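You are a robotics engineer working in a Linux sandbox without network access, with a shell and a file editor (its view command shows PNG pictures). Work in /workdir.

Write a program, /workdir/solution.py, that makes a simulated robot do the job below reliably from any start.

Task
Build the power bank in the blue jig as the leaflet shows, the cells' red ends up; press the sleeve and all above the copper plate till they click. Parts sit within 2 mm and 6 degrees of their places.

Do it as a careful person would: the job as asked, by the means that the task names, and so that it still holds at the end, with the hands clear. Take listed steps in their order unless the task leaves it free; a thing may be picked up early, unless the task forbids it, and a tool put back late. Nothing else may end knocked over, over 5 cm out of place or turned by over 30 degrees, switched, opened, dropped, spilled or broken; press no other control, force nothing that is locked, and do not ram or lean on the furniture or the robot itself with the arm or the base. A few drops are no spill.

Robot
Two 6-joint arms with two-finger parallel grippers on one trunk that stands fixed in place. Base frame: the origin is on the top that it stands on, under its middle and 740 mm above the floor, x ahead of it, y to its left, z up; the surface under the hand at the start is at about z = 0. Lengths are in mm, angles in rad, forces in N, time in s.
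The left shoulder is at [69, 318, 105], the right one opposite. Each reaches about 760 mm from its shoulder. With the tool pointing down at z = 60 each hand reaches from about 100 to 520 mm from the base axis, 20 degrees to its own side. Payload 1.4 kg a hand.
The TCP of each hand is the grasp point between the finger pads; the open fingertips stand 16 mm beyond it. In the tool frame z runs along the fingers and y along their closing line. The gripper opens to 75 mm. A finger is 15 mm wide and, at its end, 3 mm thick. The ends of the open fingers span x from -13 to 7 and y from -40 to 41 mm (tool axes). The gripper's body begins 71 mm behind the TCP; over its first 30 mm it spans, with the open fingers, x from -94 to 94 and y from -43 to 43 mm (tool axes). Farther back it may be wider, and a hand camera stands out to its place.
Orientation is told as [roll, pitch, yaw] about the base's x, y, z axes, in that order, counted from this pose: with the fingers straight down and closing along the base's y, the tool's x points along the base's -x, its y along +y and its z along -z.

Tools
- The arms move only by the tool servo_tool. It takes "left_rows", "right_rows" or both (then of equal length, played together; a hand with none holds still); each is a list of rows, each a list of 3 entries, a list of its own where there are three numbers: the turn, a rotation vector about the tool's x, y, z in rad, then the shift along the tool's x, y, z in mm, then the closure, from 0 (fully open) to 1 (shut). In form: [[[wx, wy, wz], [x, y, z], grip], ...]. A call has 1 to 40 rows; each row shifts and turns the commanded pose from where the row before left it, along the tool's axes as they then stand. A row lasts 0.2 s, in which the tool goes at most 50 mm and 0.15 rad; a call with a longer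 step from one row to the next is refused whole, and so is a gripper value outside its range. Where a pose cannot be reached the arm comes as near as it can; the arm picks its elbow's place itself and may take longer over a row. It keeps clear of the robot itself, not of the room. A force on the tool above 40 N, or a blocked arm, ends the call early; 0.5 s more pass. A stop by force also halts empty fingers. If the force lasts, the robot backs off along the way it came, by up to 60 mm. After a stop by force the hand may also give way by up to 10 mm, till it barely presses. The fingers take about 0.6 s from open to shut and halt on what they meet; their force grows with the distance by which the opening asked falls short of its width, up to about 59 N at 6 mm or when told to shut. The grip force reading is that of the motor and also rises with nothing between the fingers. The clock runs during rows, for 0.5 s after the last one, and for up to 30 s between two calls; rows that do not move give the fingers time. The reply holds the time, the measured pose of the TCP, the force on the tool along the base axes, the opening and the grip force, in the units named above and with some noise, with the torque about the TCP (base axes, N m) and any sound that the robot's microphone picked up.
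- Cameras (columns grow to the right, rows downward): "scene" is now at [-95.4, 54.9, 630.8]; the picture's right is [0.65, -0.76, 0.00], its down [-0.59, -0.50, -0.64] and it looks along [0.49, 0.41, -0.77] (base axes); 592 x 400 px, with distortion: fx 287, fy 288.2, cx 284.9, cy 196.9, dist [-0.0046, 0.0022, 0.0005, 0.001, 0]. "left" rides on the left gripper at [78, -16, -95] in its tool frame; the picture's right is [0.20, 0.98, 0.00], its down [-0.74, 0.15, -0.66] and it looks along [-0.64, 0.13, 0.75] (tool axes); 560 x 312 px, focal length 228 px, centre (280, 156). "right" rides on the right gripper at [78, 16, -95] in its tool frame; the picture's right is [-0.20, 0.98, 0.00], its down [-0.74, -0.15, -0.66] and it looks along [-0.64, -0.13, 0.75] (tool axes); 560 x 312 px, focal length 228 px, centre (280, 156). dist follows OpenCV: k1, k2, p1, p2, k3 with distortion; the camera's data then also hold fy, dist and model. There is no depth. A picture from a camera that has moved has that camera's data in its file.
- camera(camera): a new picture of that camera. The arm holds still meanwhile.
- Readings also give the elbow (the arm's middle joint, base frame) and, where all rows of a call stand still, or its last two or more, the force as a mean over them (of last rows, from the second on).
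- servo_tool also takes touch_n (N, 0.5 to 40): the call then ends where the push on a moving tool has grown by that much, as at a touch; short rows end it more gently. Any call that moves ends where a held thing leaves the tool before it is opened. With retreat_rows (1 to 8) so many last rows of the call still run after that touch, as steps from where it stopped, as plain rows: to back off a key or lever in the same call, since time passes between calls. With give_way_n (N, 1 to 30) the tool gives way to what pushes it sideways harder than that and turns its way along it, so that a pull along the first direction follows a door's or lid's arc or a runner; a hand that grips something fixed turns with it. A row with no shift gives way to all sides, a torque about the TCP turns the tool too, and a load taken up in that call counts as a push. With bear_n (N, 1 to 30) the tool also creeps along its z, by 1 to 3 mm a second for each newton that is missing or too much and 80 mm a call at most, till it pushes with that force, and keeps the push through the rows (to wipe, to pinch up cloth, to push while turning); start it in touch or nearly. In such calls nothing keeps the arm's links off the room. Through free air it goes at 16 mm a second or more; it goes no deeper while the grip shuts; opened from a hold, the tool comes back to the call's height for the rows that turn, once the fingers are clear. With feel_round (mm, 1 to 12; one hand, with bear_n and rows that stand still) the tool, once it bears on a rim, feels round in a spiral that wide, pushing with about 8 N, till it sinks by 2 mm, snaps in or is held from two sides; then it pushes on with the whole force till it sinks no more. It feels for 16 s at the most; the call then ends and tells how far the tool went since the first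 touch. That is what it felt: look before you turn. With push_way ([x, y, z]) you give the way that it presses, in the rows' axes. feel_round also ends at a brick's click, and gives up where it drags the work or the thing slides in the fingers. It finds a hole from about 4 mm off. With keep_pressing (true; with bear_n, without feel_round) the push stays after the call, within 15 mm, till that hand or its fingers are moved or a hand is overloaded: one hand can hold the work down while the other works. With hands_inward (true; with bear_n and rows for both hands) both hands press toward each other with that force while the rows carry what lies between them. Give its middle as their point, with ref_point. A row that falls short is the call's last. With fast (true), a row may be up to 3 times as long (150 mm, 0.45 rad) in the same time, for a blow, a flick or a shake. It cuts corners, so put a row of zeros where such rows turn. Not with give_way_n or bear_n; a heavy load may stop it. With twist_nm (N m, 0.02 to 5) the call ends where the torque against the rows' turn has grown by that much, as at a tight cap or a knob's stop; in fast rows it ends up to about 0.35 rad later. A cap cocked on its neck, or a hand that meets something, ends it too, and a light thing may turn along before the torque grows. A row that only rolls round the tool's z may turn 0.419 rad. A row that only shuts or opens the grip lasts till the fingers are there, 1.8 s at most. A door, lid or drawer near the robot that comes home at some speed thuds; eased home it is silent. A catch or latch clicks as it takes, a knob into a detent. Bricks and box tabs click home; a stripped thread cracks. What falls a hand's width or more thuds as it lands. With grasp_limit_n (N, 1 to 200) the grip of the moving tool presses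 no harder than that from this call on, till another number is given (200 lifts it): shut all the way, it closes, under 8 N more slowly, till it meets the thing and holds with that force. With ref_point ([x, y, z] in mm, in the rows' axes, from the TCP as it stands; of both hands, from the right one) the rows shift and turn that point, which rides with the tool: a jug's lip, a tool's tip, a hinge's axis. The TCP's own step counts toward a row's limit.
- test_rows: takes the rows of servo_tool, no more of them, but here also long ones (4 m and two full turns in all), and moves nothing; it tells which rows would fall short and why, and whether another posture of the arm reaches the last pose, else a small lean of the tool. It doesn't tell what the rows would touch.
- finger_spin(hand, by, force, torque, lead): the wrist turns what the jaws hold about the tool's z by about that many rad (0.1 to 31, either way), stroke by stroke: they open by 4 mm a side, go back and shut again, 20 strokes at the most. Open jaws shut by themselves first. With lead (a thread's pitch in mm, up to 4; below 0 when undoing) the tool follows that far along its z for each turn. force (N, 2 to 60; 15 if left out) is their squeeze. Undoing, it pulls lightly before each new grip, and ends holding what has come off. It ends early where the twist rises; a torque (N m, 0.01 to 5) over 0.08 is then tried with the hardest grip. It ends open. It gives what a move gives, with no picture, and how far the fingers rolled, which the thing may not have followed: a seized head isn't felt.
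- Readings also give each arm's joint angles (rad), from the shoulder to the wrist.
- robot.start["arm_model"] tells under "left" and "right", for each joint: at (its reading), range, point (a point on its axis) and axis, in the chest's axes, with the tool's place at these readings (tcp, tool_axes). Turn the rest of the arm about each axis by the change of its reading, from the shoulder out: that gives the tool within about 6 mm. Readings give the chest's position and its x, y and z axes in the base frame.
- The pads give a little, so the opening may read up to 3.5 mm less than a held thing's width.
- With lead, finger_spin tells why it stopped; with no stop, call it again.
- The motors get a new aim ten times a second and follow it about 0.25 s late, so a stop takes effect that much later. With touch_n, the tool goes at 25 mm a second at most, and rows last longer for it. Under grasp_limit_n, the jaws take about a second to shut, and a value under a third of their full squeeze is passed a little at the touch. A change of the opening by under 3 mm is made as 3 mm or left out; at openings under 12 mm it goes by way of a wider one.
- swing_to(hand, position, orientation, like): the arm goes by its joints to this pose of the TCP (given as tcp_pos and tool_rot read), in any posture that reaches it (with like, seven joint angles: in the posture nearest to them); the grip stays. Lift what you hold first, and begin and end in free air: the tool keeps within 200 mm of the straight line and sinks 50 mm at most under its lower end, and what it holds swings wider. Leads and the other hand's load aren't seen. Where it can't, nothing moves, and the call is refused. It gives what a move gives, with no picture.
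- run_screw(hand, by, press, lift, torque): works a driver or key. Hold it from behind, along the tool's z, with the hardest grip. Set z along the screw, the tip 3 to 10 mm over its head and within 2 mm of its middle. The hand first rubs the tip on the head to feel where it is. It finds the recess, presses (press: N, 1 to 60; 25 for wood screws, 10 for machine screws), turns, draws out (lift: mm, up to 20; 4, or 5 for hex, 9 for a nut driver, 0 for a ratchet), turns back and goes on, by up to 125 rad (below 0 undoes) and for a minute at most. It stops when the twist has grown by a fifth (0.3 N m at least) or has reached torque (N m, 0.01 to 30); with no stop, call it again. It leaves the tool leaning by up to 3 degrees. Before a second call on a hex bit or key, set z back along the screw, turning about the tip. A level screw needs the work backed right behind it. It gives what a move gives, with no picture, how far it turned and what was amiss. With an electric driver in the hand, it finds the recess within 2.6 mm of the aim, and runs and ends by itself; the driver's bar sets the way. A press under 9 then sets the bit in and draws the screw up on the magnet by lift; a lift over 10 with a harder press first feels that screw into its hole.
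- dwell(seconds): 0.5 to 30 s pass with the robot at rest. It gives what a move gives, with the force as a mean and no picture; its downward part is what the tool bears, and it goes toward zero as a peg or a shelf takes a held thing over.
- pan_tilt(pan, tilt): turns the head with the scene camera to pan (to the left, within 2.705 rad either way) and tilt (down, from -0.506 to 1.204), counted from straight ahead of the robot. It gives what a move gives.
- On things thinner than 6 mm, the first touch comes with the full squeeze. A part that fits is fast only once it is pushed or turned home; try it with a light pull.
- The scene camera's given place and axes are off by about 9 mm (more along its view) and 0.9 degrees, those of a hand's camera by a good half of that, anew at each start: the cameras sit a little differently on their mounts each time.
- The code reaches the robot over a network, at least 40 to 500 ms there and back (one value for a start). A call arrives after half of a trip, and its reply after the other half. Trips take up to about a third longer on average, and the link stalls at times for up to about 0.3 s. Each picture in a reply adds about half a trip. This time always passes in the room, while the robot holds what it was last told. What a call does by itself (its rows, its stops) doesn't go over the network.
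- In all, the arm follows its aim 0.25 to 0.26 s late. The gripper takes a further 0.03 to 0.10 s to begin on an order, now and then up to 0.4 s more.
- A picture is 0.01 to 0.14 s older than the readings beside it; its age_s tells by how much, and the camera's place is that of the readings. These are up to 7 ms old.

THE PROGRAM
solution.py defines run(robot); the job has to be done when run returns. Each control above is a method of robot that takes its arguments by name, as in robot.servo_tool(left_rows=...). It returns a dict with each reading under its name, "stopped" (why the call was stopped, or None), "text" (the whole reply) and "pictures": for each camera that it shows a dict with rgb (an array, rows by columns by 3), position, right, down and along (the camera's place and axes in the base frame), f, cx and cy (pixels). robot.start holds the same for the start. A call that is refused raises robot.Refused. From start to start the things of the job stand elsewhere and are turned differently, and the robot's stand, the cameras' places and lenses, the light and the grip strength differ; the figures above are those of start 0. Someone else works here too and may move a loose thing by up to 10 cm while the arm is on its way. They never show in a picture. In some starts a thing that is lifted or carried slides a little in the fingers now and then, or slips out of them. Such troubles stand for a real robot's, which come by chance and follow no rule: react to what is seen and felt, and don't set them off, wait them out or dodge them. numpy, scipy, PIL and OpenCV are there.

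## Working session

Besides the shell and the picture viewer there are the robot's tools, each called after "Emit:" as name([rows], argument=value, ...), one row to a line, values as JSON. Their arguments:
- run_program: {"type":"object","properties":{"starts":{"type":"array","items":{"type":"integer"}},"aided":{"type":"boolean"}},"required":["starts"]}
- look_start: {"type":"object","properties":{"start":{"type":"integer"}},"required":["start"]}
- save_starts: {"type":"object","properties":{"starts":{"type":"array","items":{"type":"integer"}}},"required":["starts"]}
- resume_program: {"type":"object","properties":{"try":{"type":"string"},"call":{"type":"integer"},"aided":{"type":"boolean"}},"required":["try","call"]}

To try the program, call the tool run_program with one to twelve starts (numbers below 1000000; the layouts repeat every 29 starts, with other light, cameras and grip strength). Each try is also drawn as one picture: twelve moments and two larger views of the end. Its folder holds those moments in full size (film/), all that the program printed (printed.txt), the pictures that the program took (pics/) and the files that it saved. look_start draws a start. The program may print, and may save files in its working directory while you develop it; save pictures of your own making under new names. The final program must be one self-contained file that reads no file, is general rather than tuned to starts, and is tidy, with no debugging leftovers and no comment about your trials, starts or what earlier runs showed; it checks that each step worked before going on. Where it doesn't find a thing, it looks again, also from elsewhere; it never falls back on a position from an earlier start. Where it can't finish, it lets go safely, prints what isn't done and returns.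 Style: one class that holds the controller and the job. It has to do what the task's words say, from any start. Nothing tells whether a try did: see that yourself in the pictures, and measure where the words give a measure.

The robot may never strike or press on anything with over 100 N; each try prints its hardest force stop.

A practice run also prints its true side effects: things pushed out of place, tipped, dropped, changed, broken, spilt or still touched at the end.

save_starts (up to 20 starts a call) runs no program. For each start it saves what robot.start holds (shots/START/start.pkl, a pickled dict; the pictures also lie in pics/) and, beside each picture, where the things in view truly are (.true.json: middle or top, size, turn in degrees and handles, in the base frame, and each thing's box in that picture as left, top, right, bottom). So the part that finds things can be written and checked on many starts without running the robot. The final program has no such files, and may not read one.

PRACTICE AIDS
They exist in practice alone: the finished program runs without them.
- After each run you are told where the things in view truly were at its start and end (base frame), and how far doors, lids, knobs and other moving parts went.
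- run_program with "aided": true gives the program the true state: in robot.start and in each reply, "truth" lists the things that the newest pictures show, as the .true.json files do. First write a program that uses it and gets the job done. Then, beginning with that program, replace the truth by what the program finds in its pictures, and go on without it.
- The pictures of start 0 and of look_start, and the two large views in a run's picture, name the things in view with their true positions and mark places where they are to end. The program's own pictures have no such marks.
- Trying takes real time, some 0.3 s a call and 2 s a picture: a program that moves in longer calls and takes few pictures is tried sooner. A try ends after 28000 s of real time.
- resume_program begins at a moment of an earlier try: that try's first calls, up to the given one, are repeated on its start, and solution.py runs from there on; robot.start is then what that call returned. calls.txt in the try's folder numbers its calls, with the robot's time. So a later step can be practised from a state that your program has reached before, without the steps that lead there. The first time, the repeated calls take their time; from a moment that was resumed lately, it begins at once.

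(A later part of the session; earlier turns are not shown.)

```bash
cd /workdir && cat src/40_survey.py
```

```text
    # ------------------------------------------------------------------ things

    def add(self, name, place, loft=0.3, wobble=0.0, built=False, free=100.0):
        """Enters a thing, with the doubt in its height, tilt and place. Records compare by their number."""
        self.count += 1
        self.things.append(Record(number=self.count, name=name, pose=place, level=place[2, 3], loft=loft,
                                  wobble=wobble, free=free, proof=1.0, built=built, slot=None, looks=0))
        return self.things[-1]

    def middle(self, thing):
        return carry(thing.pose, Z * self.models[thing.name].top / 2)

    def around(self, thing=None):
        """The other things, as shapes that may hide one."""
        posts = [("post", pose(place)) for place in [np.zeros(3)] + [arm.base for arm in self.arms.values()]]
        return posts + [(other.name, other.pose) for other in self.things if other is not thing and other.name not in ("tray", "foot")]

    def missing(self):
        """The names of the parts of which too few are known for sure."""
        names = [thing.name for thing in self.things if thing.proof >= SURE]
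        return [name for name in PARTS if names.count(name) < (len(HOLES) if name == "cell" else 1)]

    def loose(self, name=None):
        return [thing for thing in self.things if not thing.built and name in (None, thing.name)]

    def tall(self):
        """The names of the loose parts that could be in the hand's way wherever someone puts them."""
        return [thing.name for thing in self.loose() if self.models[thing.name].top > 20]

    def look(self, arm):
        view = self.view_of(arm.name, self.robot.camera(camera=arm.name)["pictures"][arm.name])
        view.joints = self.joints_for(arm, view.told @ inverse(arm.mount))
        view.opening = arm.opening + 1.6 * bool(arm.held)
        arm.joints = view.joints
        self.place_view(view)
        self.mask_fingers(view)
        return view

    def shows(self, view, point, limit=360):
        pixel, ray = self.project(view, point), point - view.pose[:3, 3]
        inside = (pixel > -15).all() and (pixel < np.array(view.free.shape[::-1]) + 15).all()
        return inside and norm(ray) < limit and ray @ view.pose[:3, 2] > 40

    def sight(self, view, thing, least=3.0):
        """Looks for a known thing in a view, as far round its place as that is in doubt."""
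        parts, doubt = [(thing.name, np.eye(4))], self.doubt_in(view, thing)
        reach = 2.5 * np.sqrt(np.diag(doubt)[3:].max())
        others = self.before(view, parts, thing.pose, self.around(thing), reach)
        first, widths = thing.pose, (2, 1, 0.6)
        if max(reach, least) > 3:
            swing = 0 if self.models[thing.name].radius < 15 else min(2.5 * doubt[2, 2] ** 0.5, 0.25)
            doubt = doubt + spread(0, least / 2, least / 2, 0)
            first = self.locate(view, parts, first, doubt, np.clip(reach, least, 70), swing, others).pose
            widths = (3, 2, 1, 0.6) if reach > 20 else widths
        found = self.grade(view, parts, self.fit(view, parts, thing.pose, doubt, others, first, widths), others)
        nearness = np.clip((400 - norm(self.middle(thing) - view.pose[:3, 3])) / 170, 0, 1)
        found.proof = max(found.quality - self.models[thing.name].fair, -0.2) * nearness * np.clip(2 * found.share - 0.7, 0, 1)
        return found

    def review(self, view, things):
        """Sights things in a view; what it confirms gains proof and serves the calibration."""
        for thing in things:
            if self.shows(view, self.middle(thing)):
                found = self.sight(view, thing, 20 if thing.name == "foot" else 3)
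                self.say("  sight", thing.name, thing.number, found.score, found.fill, found.quality, found.share, gap(thing.pose, found.pose)[2:] * [57, 1, 1, 1])
                thing.proof = min(thing.proof + found.proof * (not thing.built), 1.0)
                if (found.share > 0.4 or found.count > 60) and found.quality > self.models[thing.name].fair + 0.03:
                    self.note(view, thing, found)
                elif found.share > 0.5 and not thing.built:
                    view.denied.append(thing)
                if thing.proof < 0:
                    self.things.remove(thing)
        if view.seen:
            self.calibrate()
            self.place_view(view)

    def cover(self, view, mask, points, margin=2):
        """Blanks the hull of some points in a mask of the view."""
        points = points[(points - view.pose[:3, 3]) @ view.pose[:3, 2] > 15]
        if len(points) > 2:
            hull = cv2.convexHull(np.int32(np.rint(self.project(view, points))))
            cv2.fillConvexPoly(mask, hull, 0)
            cv2.polylines(mask, [hull], True, 0, 2 * margin)

    def unexplained(self, view, name, colour):
        """A mask of where in a view a patch of a colour may tell of another part of one kind."""
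        mask, corners = view.free.copy(), np.array(list(itertools.product((-1, 1), repeat=3)))
        for place, half, _ in self.fixtures(self.arms[view.camera]) if colour in NEUTRAL else ():
            if max(half) < 400:
                edges = np.linspace(corners * (1, 1, -1), corners, 8).reshape(-1, 3)
                self.cover(view, mask, carry(place, edges * half * (0.85, 0.85, 1)), 0)
        for thing in self.things:
            model = self.models[thing.name]
            rival = thing.name != name and model.radius * model.top < 300 and not thing.built
            solid = thing.name not in BEARERS or thing.name == "foot" and colour == "black"
            if solid and thing.proof >= SURE and not rival and thing not in view.denied:
                self.cover(view, mask, carry(thing.pose, model.skin))
        return mask

    def blobs(self, view, colour, mask, least=6):
        """The pixels of each patch of a colour, the largest first."""
        patches = np.uint8(self.colour_map(view, colour) > 0.6) & mask
        if colour == "grey":
            patches = cv2.morphologyEx(patches, cv2.MORPH_OPEN, np.ones((7, 7)))
        count, labels, stats, _ = cv2.connectedComponentsWithStats(patches)
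        large = sorted((k for k in range(1, count) if stats[k, 4] >= least), key=lambda k: -stats[k, 4])
        return [np.argwhere(labels == k)[:, ::-1] for k in large[:40]]

    def tipped(self, name, point, yaw, tilt=np.pi / 2):
        """The pose of a round part that rests with its middle over a point and its top tilted toward a yaw."""
        model = self.models[name]
        height = (model.half[0] - 1) * np.sin(tilt) + model.top / 2 * abs(np.cos(tilt))
        return flat(*point, yaw) @ pose(Z * height, turn(Y * tilt)) @ pose(-Z * model.top / 2)

    def guesses(self, view, name, blob, height):
        """The poses that a patch suggests for a part, each with how far to search in yaw."""
        part = PARTS[name]
        spot = self.unproject(view, blob.mean(0), part.level + height)[:2]
        points = np.array([self.unproject(view, pixel, part.level + min(height, 9))[:2] for pixel in blob[::len(blob) // 60 + 1]])
        axis, centre = np.linalg.eigh(np.cov(points.T))[1][:, 1], (*points.mean(0), 0)
        yaw = np.arctan2(axis[1], axis[0])
        if part.turns:
            yaw -= np.pi / 2 * (name == "port cover")
            swing = np.pi / 2 if height > 15 else 0.35
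            return [(flat(*spot, part.level, yaw + k * np.pi), swing) for k in range(3 - part.turns)]
        standing = [flat(*spot)] + [self.swapped(name, flat(*spot))] * (name in self.dropped and name in MARKS)
        return [(place, 0) for place in standing + (self.fallen(name, centre, yaw) if height < 40 else [])]

    def fallen(self, name, point, yaw):
        """The ways in which a round part may lie or lean over a point."""
        places = [self.tipped(name, point, yaw + k * np.pi / 5) for k in range(0, 10, 5 if name == "cell" else 1)]
        return places + [self.tipped(name, point, k * np.pi / 3, 0.6) for k in range(6 * (name == "indicator"))]

    def on_table(self, point):
        return (-60 < point[0] < self.jig.pose[0, 3] + 340 and -400 < point[1] - self.jig.pose[1, 3] < 560
                and self.distances(self.boxes(self.walls), np.r_[point[:2], 5, 0][None]).min() > -8)

    def discover(self, view, name):
        """Looks for more parts of one kind in the unexplained parts of a view."""
        part, model = PARTS[name], self.models[name]
        for colour, height, size in part.cues:
            mask = self.unexplained(view, name, colour)
            for blob in self.blobs(view, colour, mask):
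                spot = self.unproject(view, blob.mean(0), part.level + height)
                ray = spot - view.pose[:3, 3]
                extent = np.sqrt(len(blob) * (unit(ray) @ view.pose[:3, 2]) ** 3) * norm(ray) / view.f
                if not (0.5 < extent / size < 1.7 and norm(ray) < 330 and self.on_table(spot)) or self.lookup(mask, blob).mean() < 0.5:
                    continue
                self.try_out(view, name, self.guesses(view, name, blob, height), 4 if model.radius < 15 else 10 + height / 3, mask)

    def best_fits(self, view, name, guesses, reach):
        """The fits of the most promising guesses at a part, the best first."""
        parts, (loft, wobble) = [(name, np.eye(4))], self.unrest(name)
        others = self.before(view, parts, guesses[0][0], self.around(), 40)
        others = [other for other in others if other[0] != name or norm(gap(other[1], guesses[0][0])[3:]) > 12]
        offers = [offer for place, swing in guesses
                  for offer in self.search(view, parts, place, reach, swing, others)[:3 if swing else 1]]
        fits = [self.grade(view, parts, self.fit(view, parts, place, spread(wobble + 0.3, 20, 10, loft + 0.7), others), others)
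                for score, place in sorted(offers, key=lambda offer: -offer[0])[:4] if score > 0.15]
        return sorted((found for found in fits if found.share > 0.6), key=lambda found: -found.quality)

    def small(self, name):
        return self.models[name].radius < 15 and name != "cell"

    def unrest(self, name):
        """By how many mm and degrees a loose part may be off its level and off the plumb."""
        return (4.0, 4.0) if self.small(name) else (1.0 if PARTS[name].level else 0.3, 0.0)

    def try_out(self, view, name, guesses, reach, mask):
        """Fits the most promising guesses at a part and claims the best of them."""
        model, fits = self.models[name], self.best_fits(view, name, guesses, reach)
        self.say("  guess", name, [(round(float(f.quality), 2), f.pose[:3, 3].round(), float(f.pose[2, 2].round(1))) for f in fits[:2]])
        for found in fits[:3]:
            if found.quality > max(model.fair + 0.05, 0.8 * fits[0].quality) and self.claim(name, found.pose):
                self.cover(view, mask, carry(found.pose, model.skin))

    def rested(self, name, place, level):
        """The pose on a level support that is nearest to a fitted one."""
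        tilt = np.arccos(np.clip(place[2, 2], -1, 1))
        if tilt > 2.5:
            return self.swapped(name, self.rested(name, self.swapped(name, place), level))
        if tilt < (0.42 if name == "indicator" else 0.9):
            return flat(*place[:2, 3], level, yaw_of(place))
        middle = carry(place, Z * self.models[name].top / 2)
        return self.tipped(name, (*middle[:2], level), np.arctan2(place[1, 2], place[0, 2]), tilt if tilt < 0.9 else np.pi / 2)

    def weigh(self, thing):
        """A thing's fits in all kept views that show it, and the proof that they add up to."""
        fits = [(view, self.sight(view, thing)) for view in self.views if self.shows(view, self.middle(thing))]
        return fits, sum(found.proof for _, found in fits)

    def clash(self, first, second):
        """Whether two things would take up the same room."""
        small, large = sorted((first, second), key=lambda thing: self.models[thing.name].radius)
        if large.name == "tray" and small.name != "tray" or large.name in BEARERS and self.models[small.name].radius < 15:
            return False
        model = self.models[large.name]
        beyond = np.abs(carry(inverse(large.pose), self.middle(small)) - Z * model.top / 2) - np.r_[model.half, model.top / 2 + 10]
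        return beyond.max() < 0.4 * min(self.models[small.name].half)

    def claim(self, name, place):
        """Enters a newly fitted part, unless the kept views deny it or favour another in its room."""
        known = self.things
        thing = self.add(name, self.rested(name, place, PARTS[name].level), *self.unrest(name))
        rivals = [other for other in known[:-1] if self.clash(thing, other)]
        self.things = rest = [other for other in known[:-1] if other not in rivals]
        fits, proof = self.weigh(thing)
        if proof < 0.03 or any(other.built or self.weigh(other)[1] > proof - 0.02 for other in rivals):
            self.things = known[:-1]
            return False
        self.things, thing.proof = rest + [thing], min(proof, 1.0)
        for other in rivals:
            other.proof = -1
        for view, found in fits:
            if found.proof > 0:
                self.note(view, thing, found)
        self.calibrate(1)
        self.say("  NEW", name, thing.number, proof, self.middle(thing), thing.pose[2, 2], [(o.name, o.number) for o in rivals])
        return True

    def scan(self, view, but=None):
        """Takes from a view all that it tells of the arm's errors and of the things on the table, but for one."""
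        things = [thing for thing in self.things if thing not in self.stack[1:] and thing is not but]
        for large in (True, False):
            self.review(view, [thing for thing in things if (self.models[thing.name].radius > 30) == large])
        self.views = self.views[-17:] + [view]
        self.interest *= 1 - 0.85 * self.coverage(view, self.table, True)
        for name in sorted({*self.missing(), *self.tall(), *(thing.name for thing in view.denied)}, key=lambda name: -self.models[name].radius * self.models[name].top):
            self.discover(view, name)
        for kept in self.views:
            self.place_view(kept)
            kept.maps = {key: value for key, value in kept.maps.items() if key == "edges"}
        for first, second in itertools.combinations(self.things, 2):
            if first.name == second.name and min(first.proof, second.proof) >= 0 and not second.built and self.clash(first, second):
                weaker = min(first, second, key=lambda thing: thing.proof + thing.built)
                weaker.proof = -1
                self.things.remove(weaker)

    # ------------------------------------------------------------------ survey

    def find_jig(self, views):
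        fits = []
        for view in views:
            for blob in self.blobs(view, "blue", view.free, 250)[:6]:
                place = self.unproject(view, blob.mean(0), 10)
                if 100 < place[0] < 450:
                    fits.append(self.locate(view, [("jig", np.eye(4))], flat(*place[:2], 0, -np.pi / 2),
                                            spread(1, 10, 20, 8), 25, 0.2))
        best = max(fits, key=lambda found: found.score * found.share, default=None)
        if best is None or best.score < 0.25:
            return None
        return self.add("jig", flat(*best.pose[:2, 3], 0, yaw_of(best.pose)), 0.1, built=True)

    def find_walls(self, views, margin):
        """Boxes for the wall at the table's left end and for the leaflets that lean at its back."""
        x, y = self.jig.pose[:2, 3]
        ahead, across = np.arange(x + 170, x + 400, 2.0), np.arange(y - 1000, y + 800, 4.0)
        grid = np.dstack([*np.meshgrid(ahead, across, indexing="ij"), np.zeros((len(ahead), len(across)))])
        maps = {colour: np.max([cv2.remap(self.colour_map(view, colour), np.float32(self.project(view, grid)), None, cv2.INTER_LINEAR)
                                for view in views], 0) > 0.5 for colour in ("paper", "wood")}
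        wall = max(across[maps["wood"].mean(0) > 0.3].max(initial=0), y + 450)
        boxes = [(pose((0, wall - margin + 500, 0)), (2000, 500, 2000), 0)]
        paper = cv2.morphologyEx(np.uint8(maps["paper"] & (across < wall - 30)), cv2.MORPH_OPEN, np.ones((2, 2)))
        count, labels, stats, _ = cv2.connectedComponentsWithStats(cv2.morphologyEx(paper, cv2.MORPH_CLOSE, np.ones((9, 9))))
        for label in np.flatnonzero((stats[:, 2] > 40) & (stats[:, 1] + stats[:, 3] == len(ahead)) & (np.arange(count) > 0)):
            hull = cv2.convexHull(np.argwhere(labels == label)[:, ::-1])
            sheet = cv2.fillConvexPoly(np.zeros_like(paper), hull, 1) > 0
            foot = np.where(sheet.any(0), ahead[sheet.argmax(0)], np.inf)
            front = foot < np.percentile(foot[sheet.any(0)], 25) + 14
            slope, offset = np.polyfit(across[front], foot[front], 1)
            low, high = across[front][[0, -1]]
            low, high = (low, max(high, low + LEAFLET_WIDTH)) if high > y else (min(low, high - LEAFLET_WIDTH), high)
            place = flat(offset + slope * (low + high) / 2, (low + high) / 2, 0, -slope) @ pose(axes=turn(Y * LEAFLET_LEAN))
            boxes.append((place @ pose((60 - margin, 0, 190)), (60, (high - low) / 2 + margin + 5, 200), 0))
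        return boxes

    def viewpoint(self, arm, target, distance):
        """A random posture, or None, from which the camera has a point in front of the fingers."""
        outward = unit((target - arm.base) * (1, 1, 0))
        spot = carry(self.mount_of(arm), unit(np.array([0, -0.28, 1])) * distance)
        yaw, lean, roll = self.chance.uniform((-1.7, -0.3, -0.25), (1.7, 0.8, 0.25))
        axes = turn(np.cross(outward, Z) * lean) @ turn(outward * roll) @ turn(Z * (np.arctan2(*outward[1::-1]) + yaw)) @ DOWN
        return self.reach(arm, pose(target - axes @ spot, axes), 0.08)

    def sight_fingers(self, view):
        free, view.free = view.free, np.ones_like(view.free)
        parts, doubt = [("fingers", np.eye(4))], spread(0.8, 0.8, 6, 6)
        fits = [self.fit(view, parts, view.tool, doubt, first=first, widths=(3, 2, 1, 0.6))
                for _, first in self.search(view, parts, view.tool, 14, 0, axes=view.pose[:3, :3])]
        found, view.free = max(fits, key=lambda found: found.score), free
        if found.score > 0.5:
            self.note(view, None, found)

    def study(self, arm):
        """Calibrates an arm on pictures of the jig and of its own fingers, which it returns."""
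        views, target = [], self.jig.pose[:3, 3]
        for distance in (330, 270, 230, 200, 200):
            boxes, margin = self.obstacles(arm), min(self.slop(arm), 45) + 8
            postures = []
            for extra in np.repeat(np.arange(0, 200, 20), 60):
                joints = self.viewpoint(arm, target, distance + extra)
                if joints is not None and self.room(arm, joints, boxes, CRUISE - 5) > margin:
                    postures.append(joints)
                    if len(postures) == (25 if views else 1):
                        break
            postures.sort(key=lambda joints: -min([norm((joints - view.joints) * (2, 1, 1, 1, 2, 0.6)) for view in views] + [9]))
            if any(self.travel(arm, joints) for joints in postures[:4]):
                views.append(self.look(arm))
                self.learn(views[-1])
        arm.last, arm.studied = views[-1], True
        return views

    def learn(self, view):
        self.sight_fingers(view)
        found = self.sight(view, self.jig)
        if found.quality > 0.27 and found.share > 0.4:
            self.note(view, self.jig, found)
        self.calibrate(3)

    def rescan(self, view):
        """Scans a view that was taken before its arm was calibrated."""
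        self.place_view(view)
        self.mask_fingers(view)
        view.seen[:] = [seen for seen in view.seen if not seen.thing]
        self.sightings = [sighting for sighting in self.sightings if sighting.seen]
        self.scan(view)

    def coverage(self, view, points, exact=False):
        """How well a view shows each point of the table, from 0 to 1; exactly, with what hides them."""
        rays = points - view.pose[:3, 3]
        pixels = self.project(view, points)
        shown = ((pixels > 12) & (pixels < np.array(view.free.shape[::-1]) - 12)).all(1)
        shown &= (self.lookup(view.free, pixels) > 0) & (-rays[:, 2] > 0.5 * norm(rays)) & (rays @ view.pose[:3, 2] > 50)
        for name, place in self.around() if exact else ():
            if self.models[name].radius > 30 and self.models[name].top > 20:
                chosen = shown & (norm(points[:, :2] - place[:2, 3]) > 20)
                shown[chosen] = ~self.hides(name, place, view.pose[:3, 3], points[chosen])
        return shown * np.clip((360 - norm(rays)) / 130, 0, 1)

    def preview(self, arm, joints):
        """What is known beforehand of the view at some readings."""
        place = self.tool_at(arm, joints) @ self.mount_of(arm)
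        return Record(pose=place, f=arm.last.f, centre=arm.last.centre, free=arm.last.free)

    def go_round(self, arm, thing, usual):
        """Takes the camera where it sees an end of a lying thing, or another side than at the usual readings."""
        middle, boxes, offers = self.middle(thing), self.obstacles(arm), []
        known = unit(self.preview(arm, usual).pose[:3, 3] - middle)
        for distance in self.chance.uniform(175, 240, 300):
            joints = self.viewpoint(arm, middle, distance)
            if joints is not None:
                view = self.preview(arm, joints)
                ray = unit(view.pose[:3, 3] - middle)
                worth = min(abs(ray @ thing.pose[:3, 2]), 0.7) if self.lying(thing) else min(norm(ray - known), 0.55)
                worth *= self.coverage(view, middle[None], True)[0]
                offers.append((worth - 0.04 * norm(joints - usual) - distance / 1000, joints))
        offers.sort(key=lambda offer: -offer[0])
        free = (joints for _, joints in offers if self.room(arm, joints, boxes, CRUISE - 10) > 8)
        return any(self.travel(arm, joints) for joints in itertools.islice(free, 3))

    def best_views(self, arm, points, interest):
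        """The postures of an arm that show most of what is of interest, each with its worth."""
        boxes, offers = self.obstacles(arm), []
        for target in points[self.chance.choice(len(points), 300, p=interest / interest.sum())]:
            joints = self.viewpoint(arm, target, self.chance.uniform(170, 280))
            if joints is not None:
                view = self.preview(arm, joints)
                offers.append((self.coverage(view, points) @ interest, joints, view))
        offers.sort(key=lambda offer: -offer[0])
        free = (offer for offer in offers if self.room(arm, offer[1], boxes, CRUISE - 10) > 10)
        return [(self.coverage(view, points, True) @ interest, arm, joints) for _, joints, view in itertools.islice(free, 6)]

    def use(self, arm):
        """Parks the other arm."""
        for other in self.arms.values():
            if other is not arm:
                self.park(other)
        self.busy = arm

    def explore(self, names, limit=40):
        """Looks at the least known parts of the table until no part of these names is missing."""
        for _ in range(limit):
            if not set(names) & set(self.missing()):
                break
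            doubtful = [thing for thing in self.loose() if thing.proof < SURE and thing.name in self.missing()]
            points = np.vstack([self.table] + [self.middle(thing) + Z * self.models[thing.name].top / 4 for thing in doubtful])
            interest = np.r_[self.interest, [(20 + 200 * thing.proof) * 0.5 ** thing.looks for thing in doubtful]] + 1e-6
            offers = [offer for arm in self.arms.values() for offer in self.best_views(arm, points, interest)]
            for worth, arm, joints in sorted(offers, key=lambda offer: -offer[0] * (1.5 if offer[1] is self.busy else 1)):
                self.use(arm)
                if self.travel(arm, joints):
                    break
            view = self.look(self.busy)
            self.say("explore", self.busy.name, worth, self.interest.sum(), self.missing(), [(t.name, round(float(t.proof), 2)) for t in doubtful])
            for thing in doubtful:
                thing.looks += self.coverage(view, self.middle(thing)[None])[0]
            self.scan(view)
        return not set(names) & set(self.missing())

    def anchor(self, scenes, margin):
        """Gives the scene camera's views their poses by the large known things, and finds the walls anew."""
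        parts = [(thing.name, inverse(self.jig.pose) @ thing.pose) for thing in self.things if self.models[thing.name].radius > 30]
        for view in scenes:
            found = self.locate(view, parts, self.jig.pose, spread(1, 1, 12, 10), 30, 0.0)
            found = self.fit(view, parts, self.jig.pose, spread(1, 1, 12, 10), first=found.pose)
            self.say("anchor", found.score, gap(self.jig.pose, found.pose) * [57, 57, 57, 1, 1, 1])
            if found.score > 0.25:
                view.pose = self.jig.pose @ inverse(found.pose) @ view.pose
        self.walls = self.find_walls(scenes, margin)

    def find_furniture(self, scenes):
        """Enters the rack and the trays, which low fingers could meet; the next job's tray is kept clear of."""
        for name, offset in (("rack", (-185, 15)), ("next tray", (415, 30))):
            fits = [self.locate(view, [(name, np.eye(4))], self.jig.pose @ flat(*offset), spread(0.3, 20, 50, 0.5), 80, 0.4, self.around())
                    for view in scenes]
            found = max(fits, key=lambda found: found.score * found.share)
            self.say(name, found.score, found.quality, found.pose[:3, 3])
            if found.score > 0.33 and name == "rack":
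                self.add(name, self.rested(name, found.pose, 0), built=True)
            elif found.score > 0.33:
                place = self.rested(name, found.pose, 0)
                self.walls += [(raised(place, 4), (75, 110, 4), 0), (raised(place, 12), (60, 100, 12), 0)]
        for plate in self.loose("copper plate")[:1]:
            yaw = wrap(yaw_of(plate.pose) + np.pi / 2, np.pi) - np.pi / 2
            self.add("tray", flat(*plate.pose[:2, 3], 0, yaw) @ flat(35, 0), built=True)

    def survey(self):
        """Finds the jig, calibrates both arms and finds all parts; False if there is no jig."""
        for arm in self.arms.values():
            self.park(arm)
        scenes = []
        for pans in ((0.55, -0.45), (0.1, 1.0, -0.9)):
            for pan in pans if not self.jig else ():
                self.robot.pan_tilt(pan=pan, tilt=0.95)
                scenes.append(self.view_of("scene", self.robot.camera(camera="scene")["pictures"]["scene"]))
            self.jig = self.jig or self.find_jig(scenes)
        if not self.jig:
            return False
        x, y = self.jig.pose[:2, 3]
        self.walls = self.find_walls(scenes, 25)
        self.table = np.array([(a, b, 10) for a in np.arange(-15, x + 300, 15) for b in np.arange(y - 370, y + 520, 15) if self.on_table((a, b))], float)
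        self.interest = np.exp(-norm(self.table - (x + 40, y + 40, 10)) / 400)
        views = []
        for arm in sorted(self.arms.values(), key=lambda arm: -norm(arm.base - self.jig.pose[:3, 3])):
            self.use(arm)
            views += self.study(arm)
        for arm in self.arms.values():
            self.add("foot", pose(arm.base), 0.5, built=True, free=0.01)
        for view in views[::-1]:
            self.rescan(view)
        self.anchor(scenes, 8)
        self.explore(PARTS)
        self.anchor(scenes, 3)
        self.find_furniture(scenes)
        return True
```

```bash
cd /workdir && cat src/45_plan.py src/60_job.py
```

```text
    # ------------------------------------------------------------------ planning

    @staticmethod
    def lying(thing):
        return abs(thing.pose[2, 2]) < 0.5

    @staticmethod
    def upended(thing):
        return thing.pose[2, 2] < -0.5

    def swapped(self, name, place):
        """A round part's pose with its ends swapped."""
        return place @ pose(Z * self.models[name].top, DOWN)

    def spins(self, name, place):
        """The poses in which a part is the same as in this one, for all that is known, and a hand can close on it level."""
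        turns = PARTS[name].turns or (24 if abs(place[2, 2]) > 0.97 else 2)
        spins = [place @ flat(0, 0, 0, 2 * np.pi * k / turns) for k in range(turns)]
        if name == "button" and abs(place[2, 2]) < 0.5 and not self.button_tried:
            spins += [self.swapped(name, spin) for spin in spins]
        return spins

    @staticmethod
    def grasp(place, angle, width, cost):
        """The fingertips at a place on a part, closing along its y and tilted from its z about that line."""
        return Record(tool=place @ pose(axes=turn(Y * angle) @ DOWN) @ pose(-TIP), width=width, cost=cost)

    def upright_grasps(self, name):
        part = PARTS[name]
        holds = [(flat(0, 0, part.tip, np.pi / 2 * (name == "port cover")), part.width, 0)]
        if name == "bottom cap":
            holds += [(flat(0, y, 2.5), 5, 12) for y in (-25.5, 25.5)]
        if part.turns == 1:
            holds += [(flat(0, 0, part.tip, np.pi), part.width, 0)]
        return [self.grasp(place @ pose(Z * 6 * abs(np.sin(angle))), angle, width, cost + more * (1 + (part.level > 0)))
                for place, width, cost in holds for tilt, more in {0: 0, 8: 0.5, 16: 2, 24: 5, 32: 10}.items()
                for angle in np.radians(sorted({-tilt, tilt}))]

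    def lying_grasps(self, name, tilts):
        """Grasps of a round part whose x points up or down, at some tilts from its axis."""
        width, top = PARTS[name].width, self.models[name].top
        return [self.grasp(pose((np.sign(angle) * max(2 + 6 * abs(np.cos(angle)) - width / 2, -4), 0, 0.6 * top)), angle, width, cost)
                for tilt, cost in tilts.items() for angle in np.radians([-tilt, tilt])]

    def end_grasps(self, name):
        """Grasps of a lying round part by its ends."""
        width, top = PARTS[name].width, self.models[name].top
        return [self.grasp(pose((width / 2 - 2 - 6 * np.sin(abs(angle)), 0, top / 2), np.c_[-way * Y, way * Z, -X]), angle, top, 3 + 4 * abs(angle))
                for way in (-1, 1) for angle in np.radians([0, -20, 20, 38])]

    def strain(self, arm, place, grasp, rise=15):
        """What speaks against an arm's having a grasp on a part at a pose and rising straight from there."""
        tool, postures = place @ grasp.tool, []
        for height in (-4, rise):
            postures.append(self.reach(arm, raised(tool, height), 0.03, min(grasp.width + 11, 75)))
            if postures[-1] is None:
                return np.inf
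        margins = np.minimum(postures - JOINT_LOW, JOINT_HIGH - postures).min(0)
        cramped = 0.15 * max(25 - self.guard(arm, postures[0], grasp.width), 0)
        return cramped + 10 * np.maximum(0.25 - margins, 0).sum() + norm(tool[:3, 3] - arm.base) / 150 + abs(postures[0][5])

    def clearance(self, arm, tool, opening, boxes, heights):
        """The least room of the empty hand at some heights on its way up from a pose."""
        room = np.inf
        for step in np.diff(heights, prepend=0):
            tool = self.lifted(arm, tool, step, opening)
            if tool is None or room < -7:
                return -99
            balls = self.balls_of(arm, self.reach(arm, tool, 0.0, opening), opening)
            tips = balls[:, 3] + norm(balls[:, :3] - tool[:3, 3]) < 25
            room = min(room, self.distances(boxes, balls).min(), (balls[:, 2] - balls[:, 3] + 5 * tips).min() - 2)
        return room

    def cheapest(self, arm, places, grasp, rise, weigh, limit):
        """The best of a part's poses for a grasp, by their cost, the arm's strain and a dearer weighing."""
        offers = [(cost + self.strain(arm, place, grasp, rise), place) for cost, place in places if cost < limit]
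        best = Record(cost=np.inf)
        for cost, place in sorted(offers, key=lambda offer: offer[0])[:40]:
            if cost < min(best.cost, limit):
                more, opening = weigh(place @ grasp.tool)
                more += self.failed(arm, place @ grasp.tool)
                if cost + more < best.cost:
                    best = Record(cost=cost + more, place=place, opening=opening)
        return best

    def weigh_pick(self, arm, tool, width, boxes):
        """What speaks against bringing open fingers down round a width, and the best opening for it."""
        rooms = {}
        for opening in (min(width + extra, 75) for extra in (17, 11, 7)):
            rooms[opening] = self.clearance(arm, tool, opening, boxes, (2.5, 10, 25, 55, 85))
            if not -7 < rooms[opening] < (opening - width) / 2 - 3.5:
                break
        opening = max(rooms, key=rooms.get)
        return (0.6 * max(6 - rooms[opening], 0) ** 2 if rooms[opening] > 1 else np.inf), opening

    def stop_over(self, arm, tool, width, boxes):
        """How far over a pose the hand has to stay for its fingers to be free of all that stands there."""
        heights = (height for height in np.r_[0:8:1.0, 8:25:2.0]
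                   if self.clearance(arm, tool, width + 3, boxes, (height + 0.5,)) > 0.3)
        return next(heights, np.inf)

    def weigh_put(self, arm, tool, width, boxes, slack):
        """What speaks against letting go of a part at most `slack` over its place, and the opening for it."""
        height, opening = self.stop_over(arm, tool, width, boxes) if slack else 0, min(width + (7 if slack else 16), 75)
        heights = height + np.array([4, 15, 40] if slack else [0.5, 15, 50, 85])
        room = self.clearance(arm, tool, opening, boxes, heights) if height <= slack else -1
        return (0.3 * height + 0.4 * max(4 + 2 * (not slack) - room, 0) ** 2 if room > 0.5 else np.inf), opening

    def failed(self, arm, tool):
        """What speaks against a pose near which the arm has failed before."""
        return sum(6 for name, other in self.failures if name == arm.name and norm(gap(tool, other) * (60, 60, 60, 1, 1, 1)) < 14)

    def best_pick(self, arm, grasp, places, boxes, limit):
        return self.cheapest(arm, places, grasp, 15, lambda tool: self.weigh_pick(arm, tool, grasp.width, boxes), limit)

    def best_put(self, arm, grasp, places, boxes, rise, slack, limit):
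        return self.cheapest(arm, places, grasp, rise, lambda tool: self.weigh_put(arm, tool, grasp.width, boxes, slack), limit)

    def plan(self, thing, grasps, targets, rise=15, slack=0.0):
        """The best arm, grasp and pair of poses to take a part to one of some targets, or None."""
        best, starts = Record(cost=PLAN_LIMIT), [(0, place) for place in self.spins(thing.name, thing.pose)]
        for arm in self.arms.values():
            boxes, without = self.obstacles(arm), self.obstacles(arm, [thing])
            for grasp in sorted(grasps, key=lambda grasp: grasp.cost):
                cost = grasp.cost + (arm is not self.busy)
                pick = self.best_pick(arm, grasp, starts, boxes, best.cost - cost - 1)
                put = self.best_put(arm, grasp, targets, without, rise, slack, best.cost - cost - pick.cost)
                if cost + pick.cost + put.cost < best.cost:
                    best = Record(cost=cost + pick.cost + put.cost, thing=thing, arm=arm, grasp=grasp, pick=pick, put=put,
                                  refused=False)
        return best if best.cost < PLAN_LIMIT else None

    def seat_of(self, name, hole=(0, 0, 0)):
        """Where a part belongs, whether or not the parts under it are there yet."""
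        base = self.jig.pose if PARTS[name].on == "jig" else self.seat_of(PARTS[name].on)
        return base @ pose(np.add(PARTS[name].seat, hole))

    def stack_top(self):
        return max(thing.pose[2, 3] + self.models[thing.name].top for thing in self.stack)

    def plan_seating(self, thing, seat):
        """A plan that takes a part straight to its seat, or None."""
        if self.lying(thing) or self.upended(thing):
            return None
        part = PARTS[thing.name]
        rise = max(self.stack_top() - seat[2, 3] if thing.name in ("cell", "sleeve") else 0, part.entry) + 10
        targets = [(0, place) for place in self.spins(thing.name, seat)]
        return self.plan(thing, self.upright_grasps(thing.name), targets, rise, max(part.entry - 1.5, 1))

    def free_spots(self, thing):
        """Some spots of bare table near the jig, well apart, each with what speaks against it."""
        boxes = self.boxes([(other.pose @ place, half, corner) for other in self.things if other is not thing
                            for place, half, corner in self.models[other.name].boxes] + self.fixtures(self.busy))
        room = self.measure(boxes, self.table * (1, 1, 0.3)).min(0) - self.models[thing.name].radius
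        away = self.table[:, :2] - self.jig.pose[:2, 3]
        costs = 0.15 * np.maximum(55 - room, 0) + norm(away) / 150 + 10 * self.interest
        spots = []
        for index in np.argsort(costs):
            point = self.table[index, :2]
            fair = room[index] > 14 and -250 < away[index, 1] < 400 and 110 < point[0] < self.jig.pose[0, 3] + 170
            if fair and len(spots) < 14 and all(norm(point - other) > 44 for _, other in spots):
                spots.append((costs[index], point))
        return spots

    def plan_standing(self, thing):
        """A plan that stands a part on a free spot from which one of the arms can seat it, or None."""
        name, part, lying = thing.name, PARTS[thing.name], self.lying(thing)
        if part.level and name != "port cover" or self.upended(thing):
            return None
        seats = self.spins(name, self.seat_of(name))
        onward = [(arm, grasp, grasp.cost + min(self.strain(arm, seat, grasp, part.entry + 10) for seat in seats))
                  for arm in self.arms.values() for grasp in self.upright_grasps(name) if grasp.cost < 5]
        onward = sorted((way for way in onward if way[2] < np.inf), key=lambda way: way[2])[:6]
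        leans = {0: 0, 10: 0.5, 17: 1.5, 24: 5} if lying and name != "cell" else {0: 0}
        targets = []
        for cost, point in self.free_spots(thing):
            yaws = np.arange(12) * np.pi / 6
            ways = [min((more + self.strain(arm, flat(*point, 0, yaw), grasp) for arm, grasp, more in onward), default=np.inf) for yaw in yaws]
            for index, yaw in enumerate(yaws):
                way = min(ways[index::12] if part.turns == 1 else ways[index % 6::6] if part.turns else ways)
                targets += [(cost + way + more, self.tipped(name, (*point, 0), yaw, np.radians(lean)) @ flat(0, 0, 0, spin))
                            for lean, more in leans.items() for spin in ((0, np.pi) if lean else (0,)) if way < np.inf]
        return self.plan(thing, self.lying_grasps(name, RAISING) if lying else self.upright_grasps(name), targets)

    def plan_laying(self, thing):
        """A plan that lays a lying or upended round part on a free spot where it is easy to raise, or None."""
        name, targets = thing.name, []
        if PARTS[name].turns or thing.pose[2, 2] > 0.5:
            return None
        if self.upended(thing):
            grasps = self.lying_grasps(name, {172: 2, 160: 0, 148: 1, 136: 4})
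            leans = {90: 0, 104: 0.5, 116: 2} if name != "indicator" else {90: 0}
        else:
            grasps = self.lying_grasps(name, {90: 0, 72: 1, 108: 1, 55: 3, 125: 3}) + self.end_grasps(name)
            leans = {90: 0}
        arms = [(arm, self.obstacles(arm, [thing])) for arm in self.arms.values()]
        for (cost, point), yaw in itertools.product(self.free_spots(thing), np.arange(12) * np.pi / 6):
            spins = [(0, spin) for spin in self.spins(name, self.tipped(name, (*point, 0), yaw))]
            way = 9
            for (arm, boxes), grasp in itertools.product(arms, self.lying_grasps(name, {60: 0})):
                way = min(way, self.best_pick(arm, grasp, spins, boxes, way).cost)
            targets += [(cost + way + more, self.tipped(name, (*point, 0), yaw, np.radians(lean)) @ flat(0, 0, 0, spin))
                        for lean, more in leans.items() for spin in (0, np.pi) if way < 9]
        return self.plan(thing, grasps, targets)

    # ------------------------------------------------------------------ the job

    def at_hand(self, name):
        """The loose parts of a kind, the nearest to the jig first; they are searched for if none is known."""
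        if not any(thing.proof >= SURE for thing in self.loose(name)):
            self.explore([name])
        things = [thing for thing in self.loose(name) if thing.proof >= SURE] or self.loose(name)
        return sorted(things, key=lambda thing: norm(self.middle(thing) - self.jig.pose[:3, 3]))

    def shift(self, thing):
        """Stands a part on a free spot from which it can be seated; False if there is no way to."""
        plan = self.plan_standing(thing) or self.plan_laying(thing)
        self.say("SHIFT", thing.name, thing.pose[:3, 3], plan and (plan.arm.name, plan.cost, plan.put.place[:3, 3], plan.put.place[2, 2], plan.grasp.tool[:3, 2]))
        if plan and self.pick(plan) and not self.put_down(plan.arm, plan.put.place, plan.put.opening):
            self.set_aside(plan)
        return plan is not None

    def riders(self, bearer):
        """The small parts that lie on or in a thing."""
        model = self.models[bearer.name]
        return [thing for thing in self.loose() if self.models[thing.name].radius < 15 and thing is not bearer
                and (np.abs(carry(inverse(bearer.pose), self.middle(thing))[:2]) < model.half + 2).all()]

    def neighbours(self, thing):
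        """The loose parts that stand close enough to a part to be in the hand's way, the nearest first."""
        def apart(other):
            return norm(self.middle(other) - self.middle(thing)) - self.models[other.name].radius - self.models[thing.name].radius

        return sorted((other for other in self.loose() if other is not thing and apart(other) < 50), key=apart)

    def turn_button(self):
        """The button's ends look alike but only one of them clicks: if it will not, it counts as upended."""
        self.say("TURN")
        self.button_tried = True
        for thing in self.loose("button"):
            self.put_right(thing, self.swapped("button", thing.pose))

    def mount(self, name, hole):
        """Fetches one part and seats it, first moving what is in the way; whether it is done."""
        for _ in range(18):
            things = self.at_hand(name)
            if not things:
                return False
            riders = self.riders(things[0]) + self.riders(self.jig) if name == "bottom cap" else []
            if riders and self.shift(riders[0]):
                continue
            plan = next(filter(None, (self.plan_seating(thing, self.seat_of(name, hole)) for thing in things)), None)
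            if plan:
                self.say("PLAN", name, plan.arm.name, plan.cost, plan.thing.pose[:3, 3], plan.grasp.tool[:3, 2], plan.pick.opening)
                offset = inverse(self.jig.pose) @ plan.put.place
                if self.pick(plan) and self.seat(plan, self.jig.pose @ offset):
                    return True
                self.set_aside(plan)
                if plan.refused and name == "button":
                    self.turn_button()
            elif not any(self.shift(thing) for thing in things + self.neighbours(things[0])):
                return False
        return False

    def build(self):
        if not self.jig:
            self.survey()
            self.stack = [self.jig]
            self.say([(t.name, self.middle(t).round().tolist(), round(float(t.proof), 2)) for t in self.things])
            self.say("blind", self.blind())
            self.mark("surveyed")
        steps = [(name, hole) for name in PARTS for hole in (HOLES if name == "cell" else [(0, 0, 0)])]
        for name, hole in steps[len(self.stack) - 1:globals().get("UPTO", 99)]:
            if not self.mount(name, hole):
                print("Not done:", name)
                break
            self.mark("built " + name)
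        self.park(self.busy)
```

```bash
cd /workdir && sed -n 1,260p src/50_hands.py
```

```text
    # ------------------------------------------------------------------ picking

    def over(self, arm, tool):
        """The readings that have the hand over a pose, with all of it above every loose thing; or None."""
        joints = self.reach(arm, tool, 0.0)
        return None if joints is None else self.climb(arm, joints, CRUISE + 6)[-1]

    def hover(self, arm, tool):
        joints = self.over(arm, tool)
        return joints is not None and self.travel(arm, joints)

    def sink(self, arm, tool):
        """Takes the tool down to a pose, along the way on which it would climb from there."""
        joints = self.reach(arm, tool, 0.0)
        if joints is None:
            return False
        path = self.climb(arm, joints, self.lowest(arm, arm.goal) - 6)
        return self.follow(arm, self.line(arm.goal, path[-1])[1:-1:3] + path[::-1])

    def rise(self, arm, height=CRUISE + 6):
        """Lifts the hand straight up, gently at first, till it is above a height."""
        path = self.climb(arm, arm.joints, height)
        return len(path) < 2 or self.follow(arm, [path[0] * (1 - k) + path[1] * k for k in (0.2, 0.5)] + path[1:])

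    def height_over(self, arm, tool):
        return self.tool_at(arm, arm.joints)[2, 3] - tool[2, 3]

    def land(self, arm, tool, tolerance):
        """Brings the tool down on a pose, again if it comes to rest too far off; whether it got there."""
        for _ in range(4):
            moved = self.glide(arm, tool, 4)
            miss = gap(tool, self.tool_at(arm, arm.joints))[3:]
            self.say("  land", miss)
            if not moved or miss[2] > 5 or (np.abs(miss @ tool[:3, :3]) < tolerance).all():
                break
        return miss[2] < 4.5 and norm(miss[:2]) < 4

    def level_of(self, name, place):
        """The height of the level on which a part in this pose would rest."""
        middle = Z * self.models[name].top / 2
        return carry(place, middle)[2] - carry(self.rested(name, place, 0), middle)[2]

    def settled(self, view, name, place, level=None):
        """A fitted pose, moved along its line of sight till it rests: on the table unless it is clearly higher."""
        own = self.level_of(name, place)
        if level is None:
            level = own if own > 2.2 or not self.small(name) and own > -3.5 else np.clip(own, -1.0, 1.5)
        ray = carry(place, Z * self.models[name].top / 2) - view.pose[:3, 3]
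        return pose(ray * (level - own) / ray[2]) @ raised(self.rested(name, place, 0), own)

    def support(self, points):
        """The height of the table, or of what may bear a small part, under each point."""
        heights = np.zeros(len(points))
        for thing in self.things:
            if thing.name in BEARERS:
                model = self.models[thing.name]
                own = self.height_at(model, model.heights, carry(inverse(thing.pose), points))
                heights = np.maximum(heights, (own > 0) * (own + thing.pose[2, 3]))
        return heights

    def room_under(self, arm, tool):
        """How far the bare hand can sink from a pose before it meets the table or what may bear a small part."""
        joints = self.reach(arm, tool, 0.0)
        if joints is None:
            return np.inf
        balls = self.balls_of(arm, joints, arm.opening)
        return (balls[:, 2] - balls[:, 3] - self.support(balls[:, :3])).min()

    def ground(self, arm, view, name, place, tool):
        """The pose of a part too small for a picture to tell its distance, by feeling for what it rests on."""
        drop = self.room_under(arm, tool)
        if drop > 14 or self.reach(arm, raised(tool, -drop - 3), 0.0) is None or not self.glide(arm, raised(tool, 9), 7):
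            return place
        error = self.touch(arm, raised(tool, -drop), 0) + 0.3
        self.relax(arm)
        self.say("  ground", drop, error, self.level_of(name, place))
        if not -4.2 < error < 5.5:
            return place
        floors = error + np.r_[0, self.support(carry(place, [Z * self.models[name].top / 2]))]
        return self.settled(view, name, place, floors[np.abs(floors - self.level_of(name, place)).argmin()])

    def agree(self, views, name, place):
        """The pose near a given one that best explains several views of a part, with its mean quality."""
        parts, doubt, qualities = [(name, np.eye(4))], spread(2, 15, 3, 2), []
        for view in views + views[:-1]:
            others = self.before(view, parts, place, self.around(), 10)
            found = self.grade(view, parts, self.fit(view, parts, place, doubt, others), others)
            place, doubt = found.pose, found.doubt + spread(0.2, 1, 0.7, 0.5)
            qualities.append(found.quality)
        return Record(pose=place, quality=np.mean(qualities[-len(views):]))

    def wrong_end(self, views, name, place):
        """Whether the view that best shows an end of a part has the top's mark on the bottom, or none on the top."""
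        top, radius = self.models[name].top, self.models[name].half[0] - 1
        facings = [unit(view.pose[:3, 3] - carry(place, Z * top / 2)) @ place[:3, 2] for view in views]
        facing, view = max(zip(facings, views), key=lambda pair: abs(pair[0]))
        place = self.fit(view, [(name, np.eye(4))], place, spread(2, 5, 1.5, 1)).pose
        rings = carry(place, [self.spiral((share * radius,) * 3, top * (facing > 0)) for share in (0.15, 0.35, 0.65, 0.88)])
        tones = self.lookup(view.tones, self.project(view, rings.reshape(-1, 3)))[:, :2].reshape(4, -1, 2) @ MARKS[name]
        contrast = np.percentile(tones[:3], 80) - np.median(tones[3])
        self.say("  end", facing, contrast)
        return facing > 0.42 and contrast < 0.1 or facing < -0.42 and contrast > 0.18

    def put_right(self, thing, place):
        self.forget(thing, 0)
        self.add(thing.name, place, *self.unrest(thing.name))

    def stands_so(self, views, thing):
        """Whether views from two sides bear out how a round part rests; its record is put right in any case."""
        name, axis, point = thing.name, thing.pose[:3, 2], self.middle(thing) * (1, 1, 0)
        places = [thing.pose, flat(*point)] + [self.swapped(name, flat(*point))] * (name in MARKS)
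        guesses = [(place, 0) for place in places + self.fallen(name, point, np.arctan2(axis[1], axis[0]))]
        known, self.things = self.things, [other for other in self.things if other is not thing]
        places = [self.settled(view, name, found.pose) for view in views for found in self.best_fits(view, name, guesses, 12)]
        fits = [self.agree(views, name, place) for place in [thing.pose] + places]
        self.things = known
        for found in fits:
            if self.small(name) and found.pose[:3, 2] @ axis < -0.5:
                found.pose = self.swapped(name, found.pose)
        best = max(fits, key=lambda found: found.quality + 0.03 * (found.pose[:3, 2] @ axis > 0.93))
        self.say("  stands", [(round(float(r.quality), 2), round(float(r.pose[:3, 2] @ axis), 1)) for r in fits])
        if best.quality < self.models[name].fair:
            return True
        if name in MARKS and self.wrong_end(views, name, best.pose):
            best.pose = self.swapped(name, best.pose)
        best.name = name
        if best.pose[:3, 2] @ axis > 0.93:
            thing.pose = pose(self.middle(best) - self.middle(thing)) @ thing.pose
            return True
        self.say("  RIVAL")
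        self.put_right(thing, self.settled(views[-1], name, best.pose))
        return False

    def spot(self, view, thing):
        """The resting pose of a loose part as a view shows it; None, and the part is forgotten, if it is gone."""
        found, name = self.sight(view, thing), thing.name
        self.say("  spot", name, found.quality, found.share, gap(thing.pose, found.pose) * [57, 57, 57, 1, 1, 1])
        self.show(view, [found], "spot " + name)
        if found.quality < self.models[name].fair and found.score < 0.55:
            self.say("  GONE", name)
            self.forget(thing)
            return None
        return self.settled(view, name, found.pose)

    def forget(self, thing, worth=1.0):
        """Drops a part that is not where it was, and makes the table round that place worth a look."""
        if thing in self.things:
            self.things.remove(thing)
        thing.proof, self.views = -1, []
        self.interest += worth * np.exp(-(norm(self.table[:, :2] - thing.pose[:2, 3]) / 110) ** 2)

    def approach(self, plan):
        """Brings the open fingers round a part, by pictures from above and from close by; its pose, or None."""
        arm, grasp, thing = plan.arm, plan.grasp, plan.thing
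        spin, tool = inverse(thing.pose) @ plan.pick.place, plan.pick.place @ grasp.tool
        self.use(arm)
        self.set_fingers(arm, plan.pick.opening)
        restless = not PARTS[thing.name].turns and (thing.name != "cell" or self.lying(thing))
        over = self.over(arm, tool)
        views = [self.look(arm)] if over is not None and restless and self.go_round(arm, thing, over) else []
        if not self.hover(arm, tool):
            self.say("  NOWAY")
            return None
        view = self.look(arm)
        self.scan(view, thing if restless else None)
        if restless and thing in self.things and not self.stands_so(views + [view], thing):
            return None
        for height in (22, 0):
            place = self.spot(view, thing) if thing in self.things else self.forget(thing)
            if place is None:
                return None
            tool = place @ spin @ grasp.tool
            if self.reach(arm, tool, 0.0) is None or self.clearance(arm, tool, plan.pick.opening, self.obstacles(arm, [thing]), (3, 10, 25, 55)) < -1:
                self.say("  BLOCKED")
                return None
            if height and self.height_over(arm, tool) > 45:
                if not self.sink(arm, raised(tool, height)):
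                    return None
                view = self.look(arm)
        if restless:
            place = self.ground(arm, view, thing.name, place, tool)
            tool = place @ spin @ grasp.tool
        tolerance = (1.5, 1.5, 0.7 if PARTS[thing.name].level else 1.2)
        return place @ spin if self.glide(arm, raised(tool, 5 if restless else 9), 7) and self.land(arm, tool, tolerance) else None

    def pick(self, plan):
        """Takes a part into the hand and lifts it; False if it is not held."""
        arm, grasp, thing = plan.arm, plan.grasp, plan.thing
        plan.origin = self.approach(plan)
        if plan.origin is not None:
            self.set_fingers(arm, 0, grasp_limit_n=GRIP)
        if plan.origin is None or not -4.5 < arm.opening - grasp.width < 2:
            self.say("  MISSED", thing.name, arm.opening)
            self.failures.append((arm.name, plan.pick.place @ grasp.tool))
            self.set_fingers(arm, plan.pick.opening)
            self.rise(arm)
            return False
        held, planned = inverse(self.tool_at(arm, arm.joints)) @ plan.origin, inverse(grasp.tool)
        arm.held = thing.name, pose(np.where(Y, planned[:3, 3], held[:3, 3]), planned[:3, :3])
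        arm.taken, arm.width = arm.held[1], arm.opening
        self.things.remove(thing)
        self.views = []
        self.rise(arm)
        return self.holds(arm)

    def holds(self, arm):
        """Whether the hand still has its part; if not, the table under it is to be searched."""
        if arm.held and arm.opening < arm.width - 3:
            self.say("  LOST", arm.held[0])
            self.forget(Record(pose=self.tool_at(arm, arm.joints)))
            self.dropped.add(arm.held[0])
            arm.held = None
            self.mark("lost")
        return arm.held is not None

    def sight_load(self, view, arm):
        """Measures how the held part sits in the hand; far from how it was taken only on clear evidence."""
        name, start = arm.held[0], view.tool @ pose(TIP)
        parts, axes = [(name, pose(-TIP) @ arm.taken)], np.kron(np.eye(2), view.tool[:3, :3])
        small = self.small(name)
        tilts = (0.5, 0.5) if small else (min(1.5, 30 / abs(PARTS[name].tip)), 8)
        narrow, wide = (axes @ np.diag(np.r_[np.radians([0.6, tilt, 0.6]), shift, 0.6, depth] ** 2) @ axes.T
                        for tilt, shift, depth in zip(tilts, (1.2, 1.2 if small else 6), (0.8, 6)))
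        self.mask_fingers(view, 1)
        found = self.fit(view, parts, start, narrow, widths=(3, 2, 1, 0.6))
        offers = self.search(view, parts, start, 6 if small else 12, 0.15 * (not small), axes=view.tool[:3, [2, 0, 1]])
        slid = max((self.fit(view, parts, start, wide, first=first) for _, first in offers), key=lambda fit: fit.score, default=found)
        self.say("  load", name, found.score, found.count, gap(pose(TIP), inverse(view.tool) @ found.pose) * [57, 57, 57, 1, 1, 1], "wide", slid.score, slid.count, gap(pose(TIP), inverse(view.tool) @ slid.pose) * [57, 57, 57, 1, 1, 1])
        if slid.score > found.score + 0.1 + 3 / max(slid.count, 1):
            self.say("  SLID")
            found, arm.taken = slid, inverse(view.tool) @ slid.pose @ parts[0][1]
        arm.held = name, inverse(view.tool) @ found.pose @ parts[0][1]
        return found

    # ------------------------------------------------------------------ pressing

    def give(self, arm):
        """By how much the commands must lead the soft joints for the load or the fingertips to press down with 1 N."""
        points, ways, tool = self.true_chain(arm, arm.joints)
        return np.cross(ways, carry(tool, arm.held[1][:3, 3] if arm.held else TIP) - points) @ -Z / STIFFNESS

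    def bear(self, arm, tool, shifts, forces=LIGHT):
        """Leads the tool through some shifts from a pose while it presses straight down."""
        give, path = self.give(arm), [self.reach(arm, pose(shift) @ tool, 0.0) for shift in shifts]
        path = [joints + give * force for joints, force in zip(path, np.broadcast_to(forces, len(path))) if joints is not None]
        return bool(path) and self.follow(arm, path, free=False)

    def touch(self, arm, tool, height):
        """Comes down to a height over a pose and bears lightly there; the height that it sinks to, if it can."""
        moved = self.bear(arm, tool, np.outer(height + np.array([3, 1, 0, 0, 0]), Z), np.array([0, 0, 0.4, 1, 1]) * LIGHT)
        return self.height_over(arm, tool) if moved else np.inf

    def relax(self, arm):
        return self.follow(arm, list(np.linspace(arm.goal, arm.joints, 3)[1:]), free=False)

    def press(self, arm, most=np.inf):
        """Pushes straight down, harder and harder till something clicks; whether it did."""
        heard, rest = self.clicks, arm.joints
        for force in PUSHES:
```

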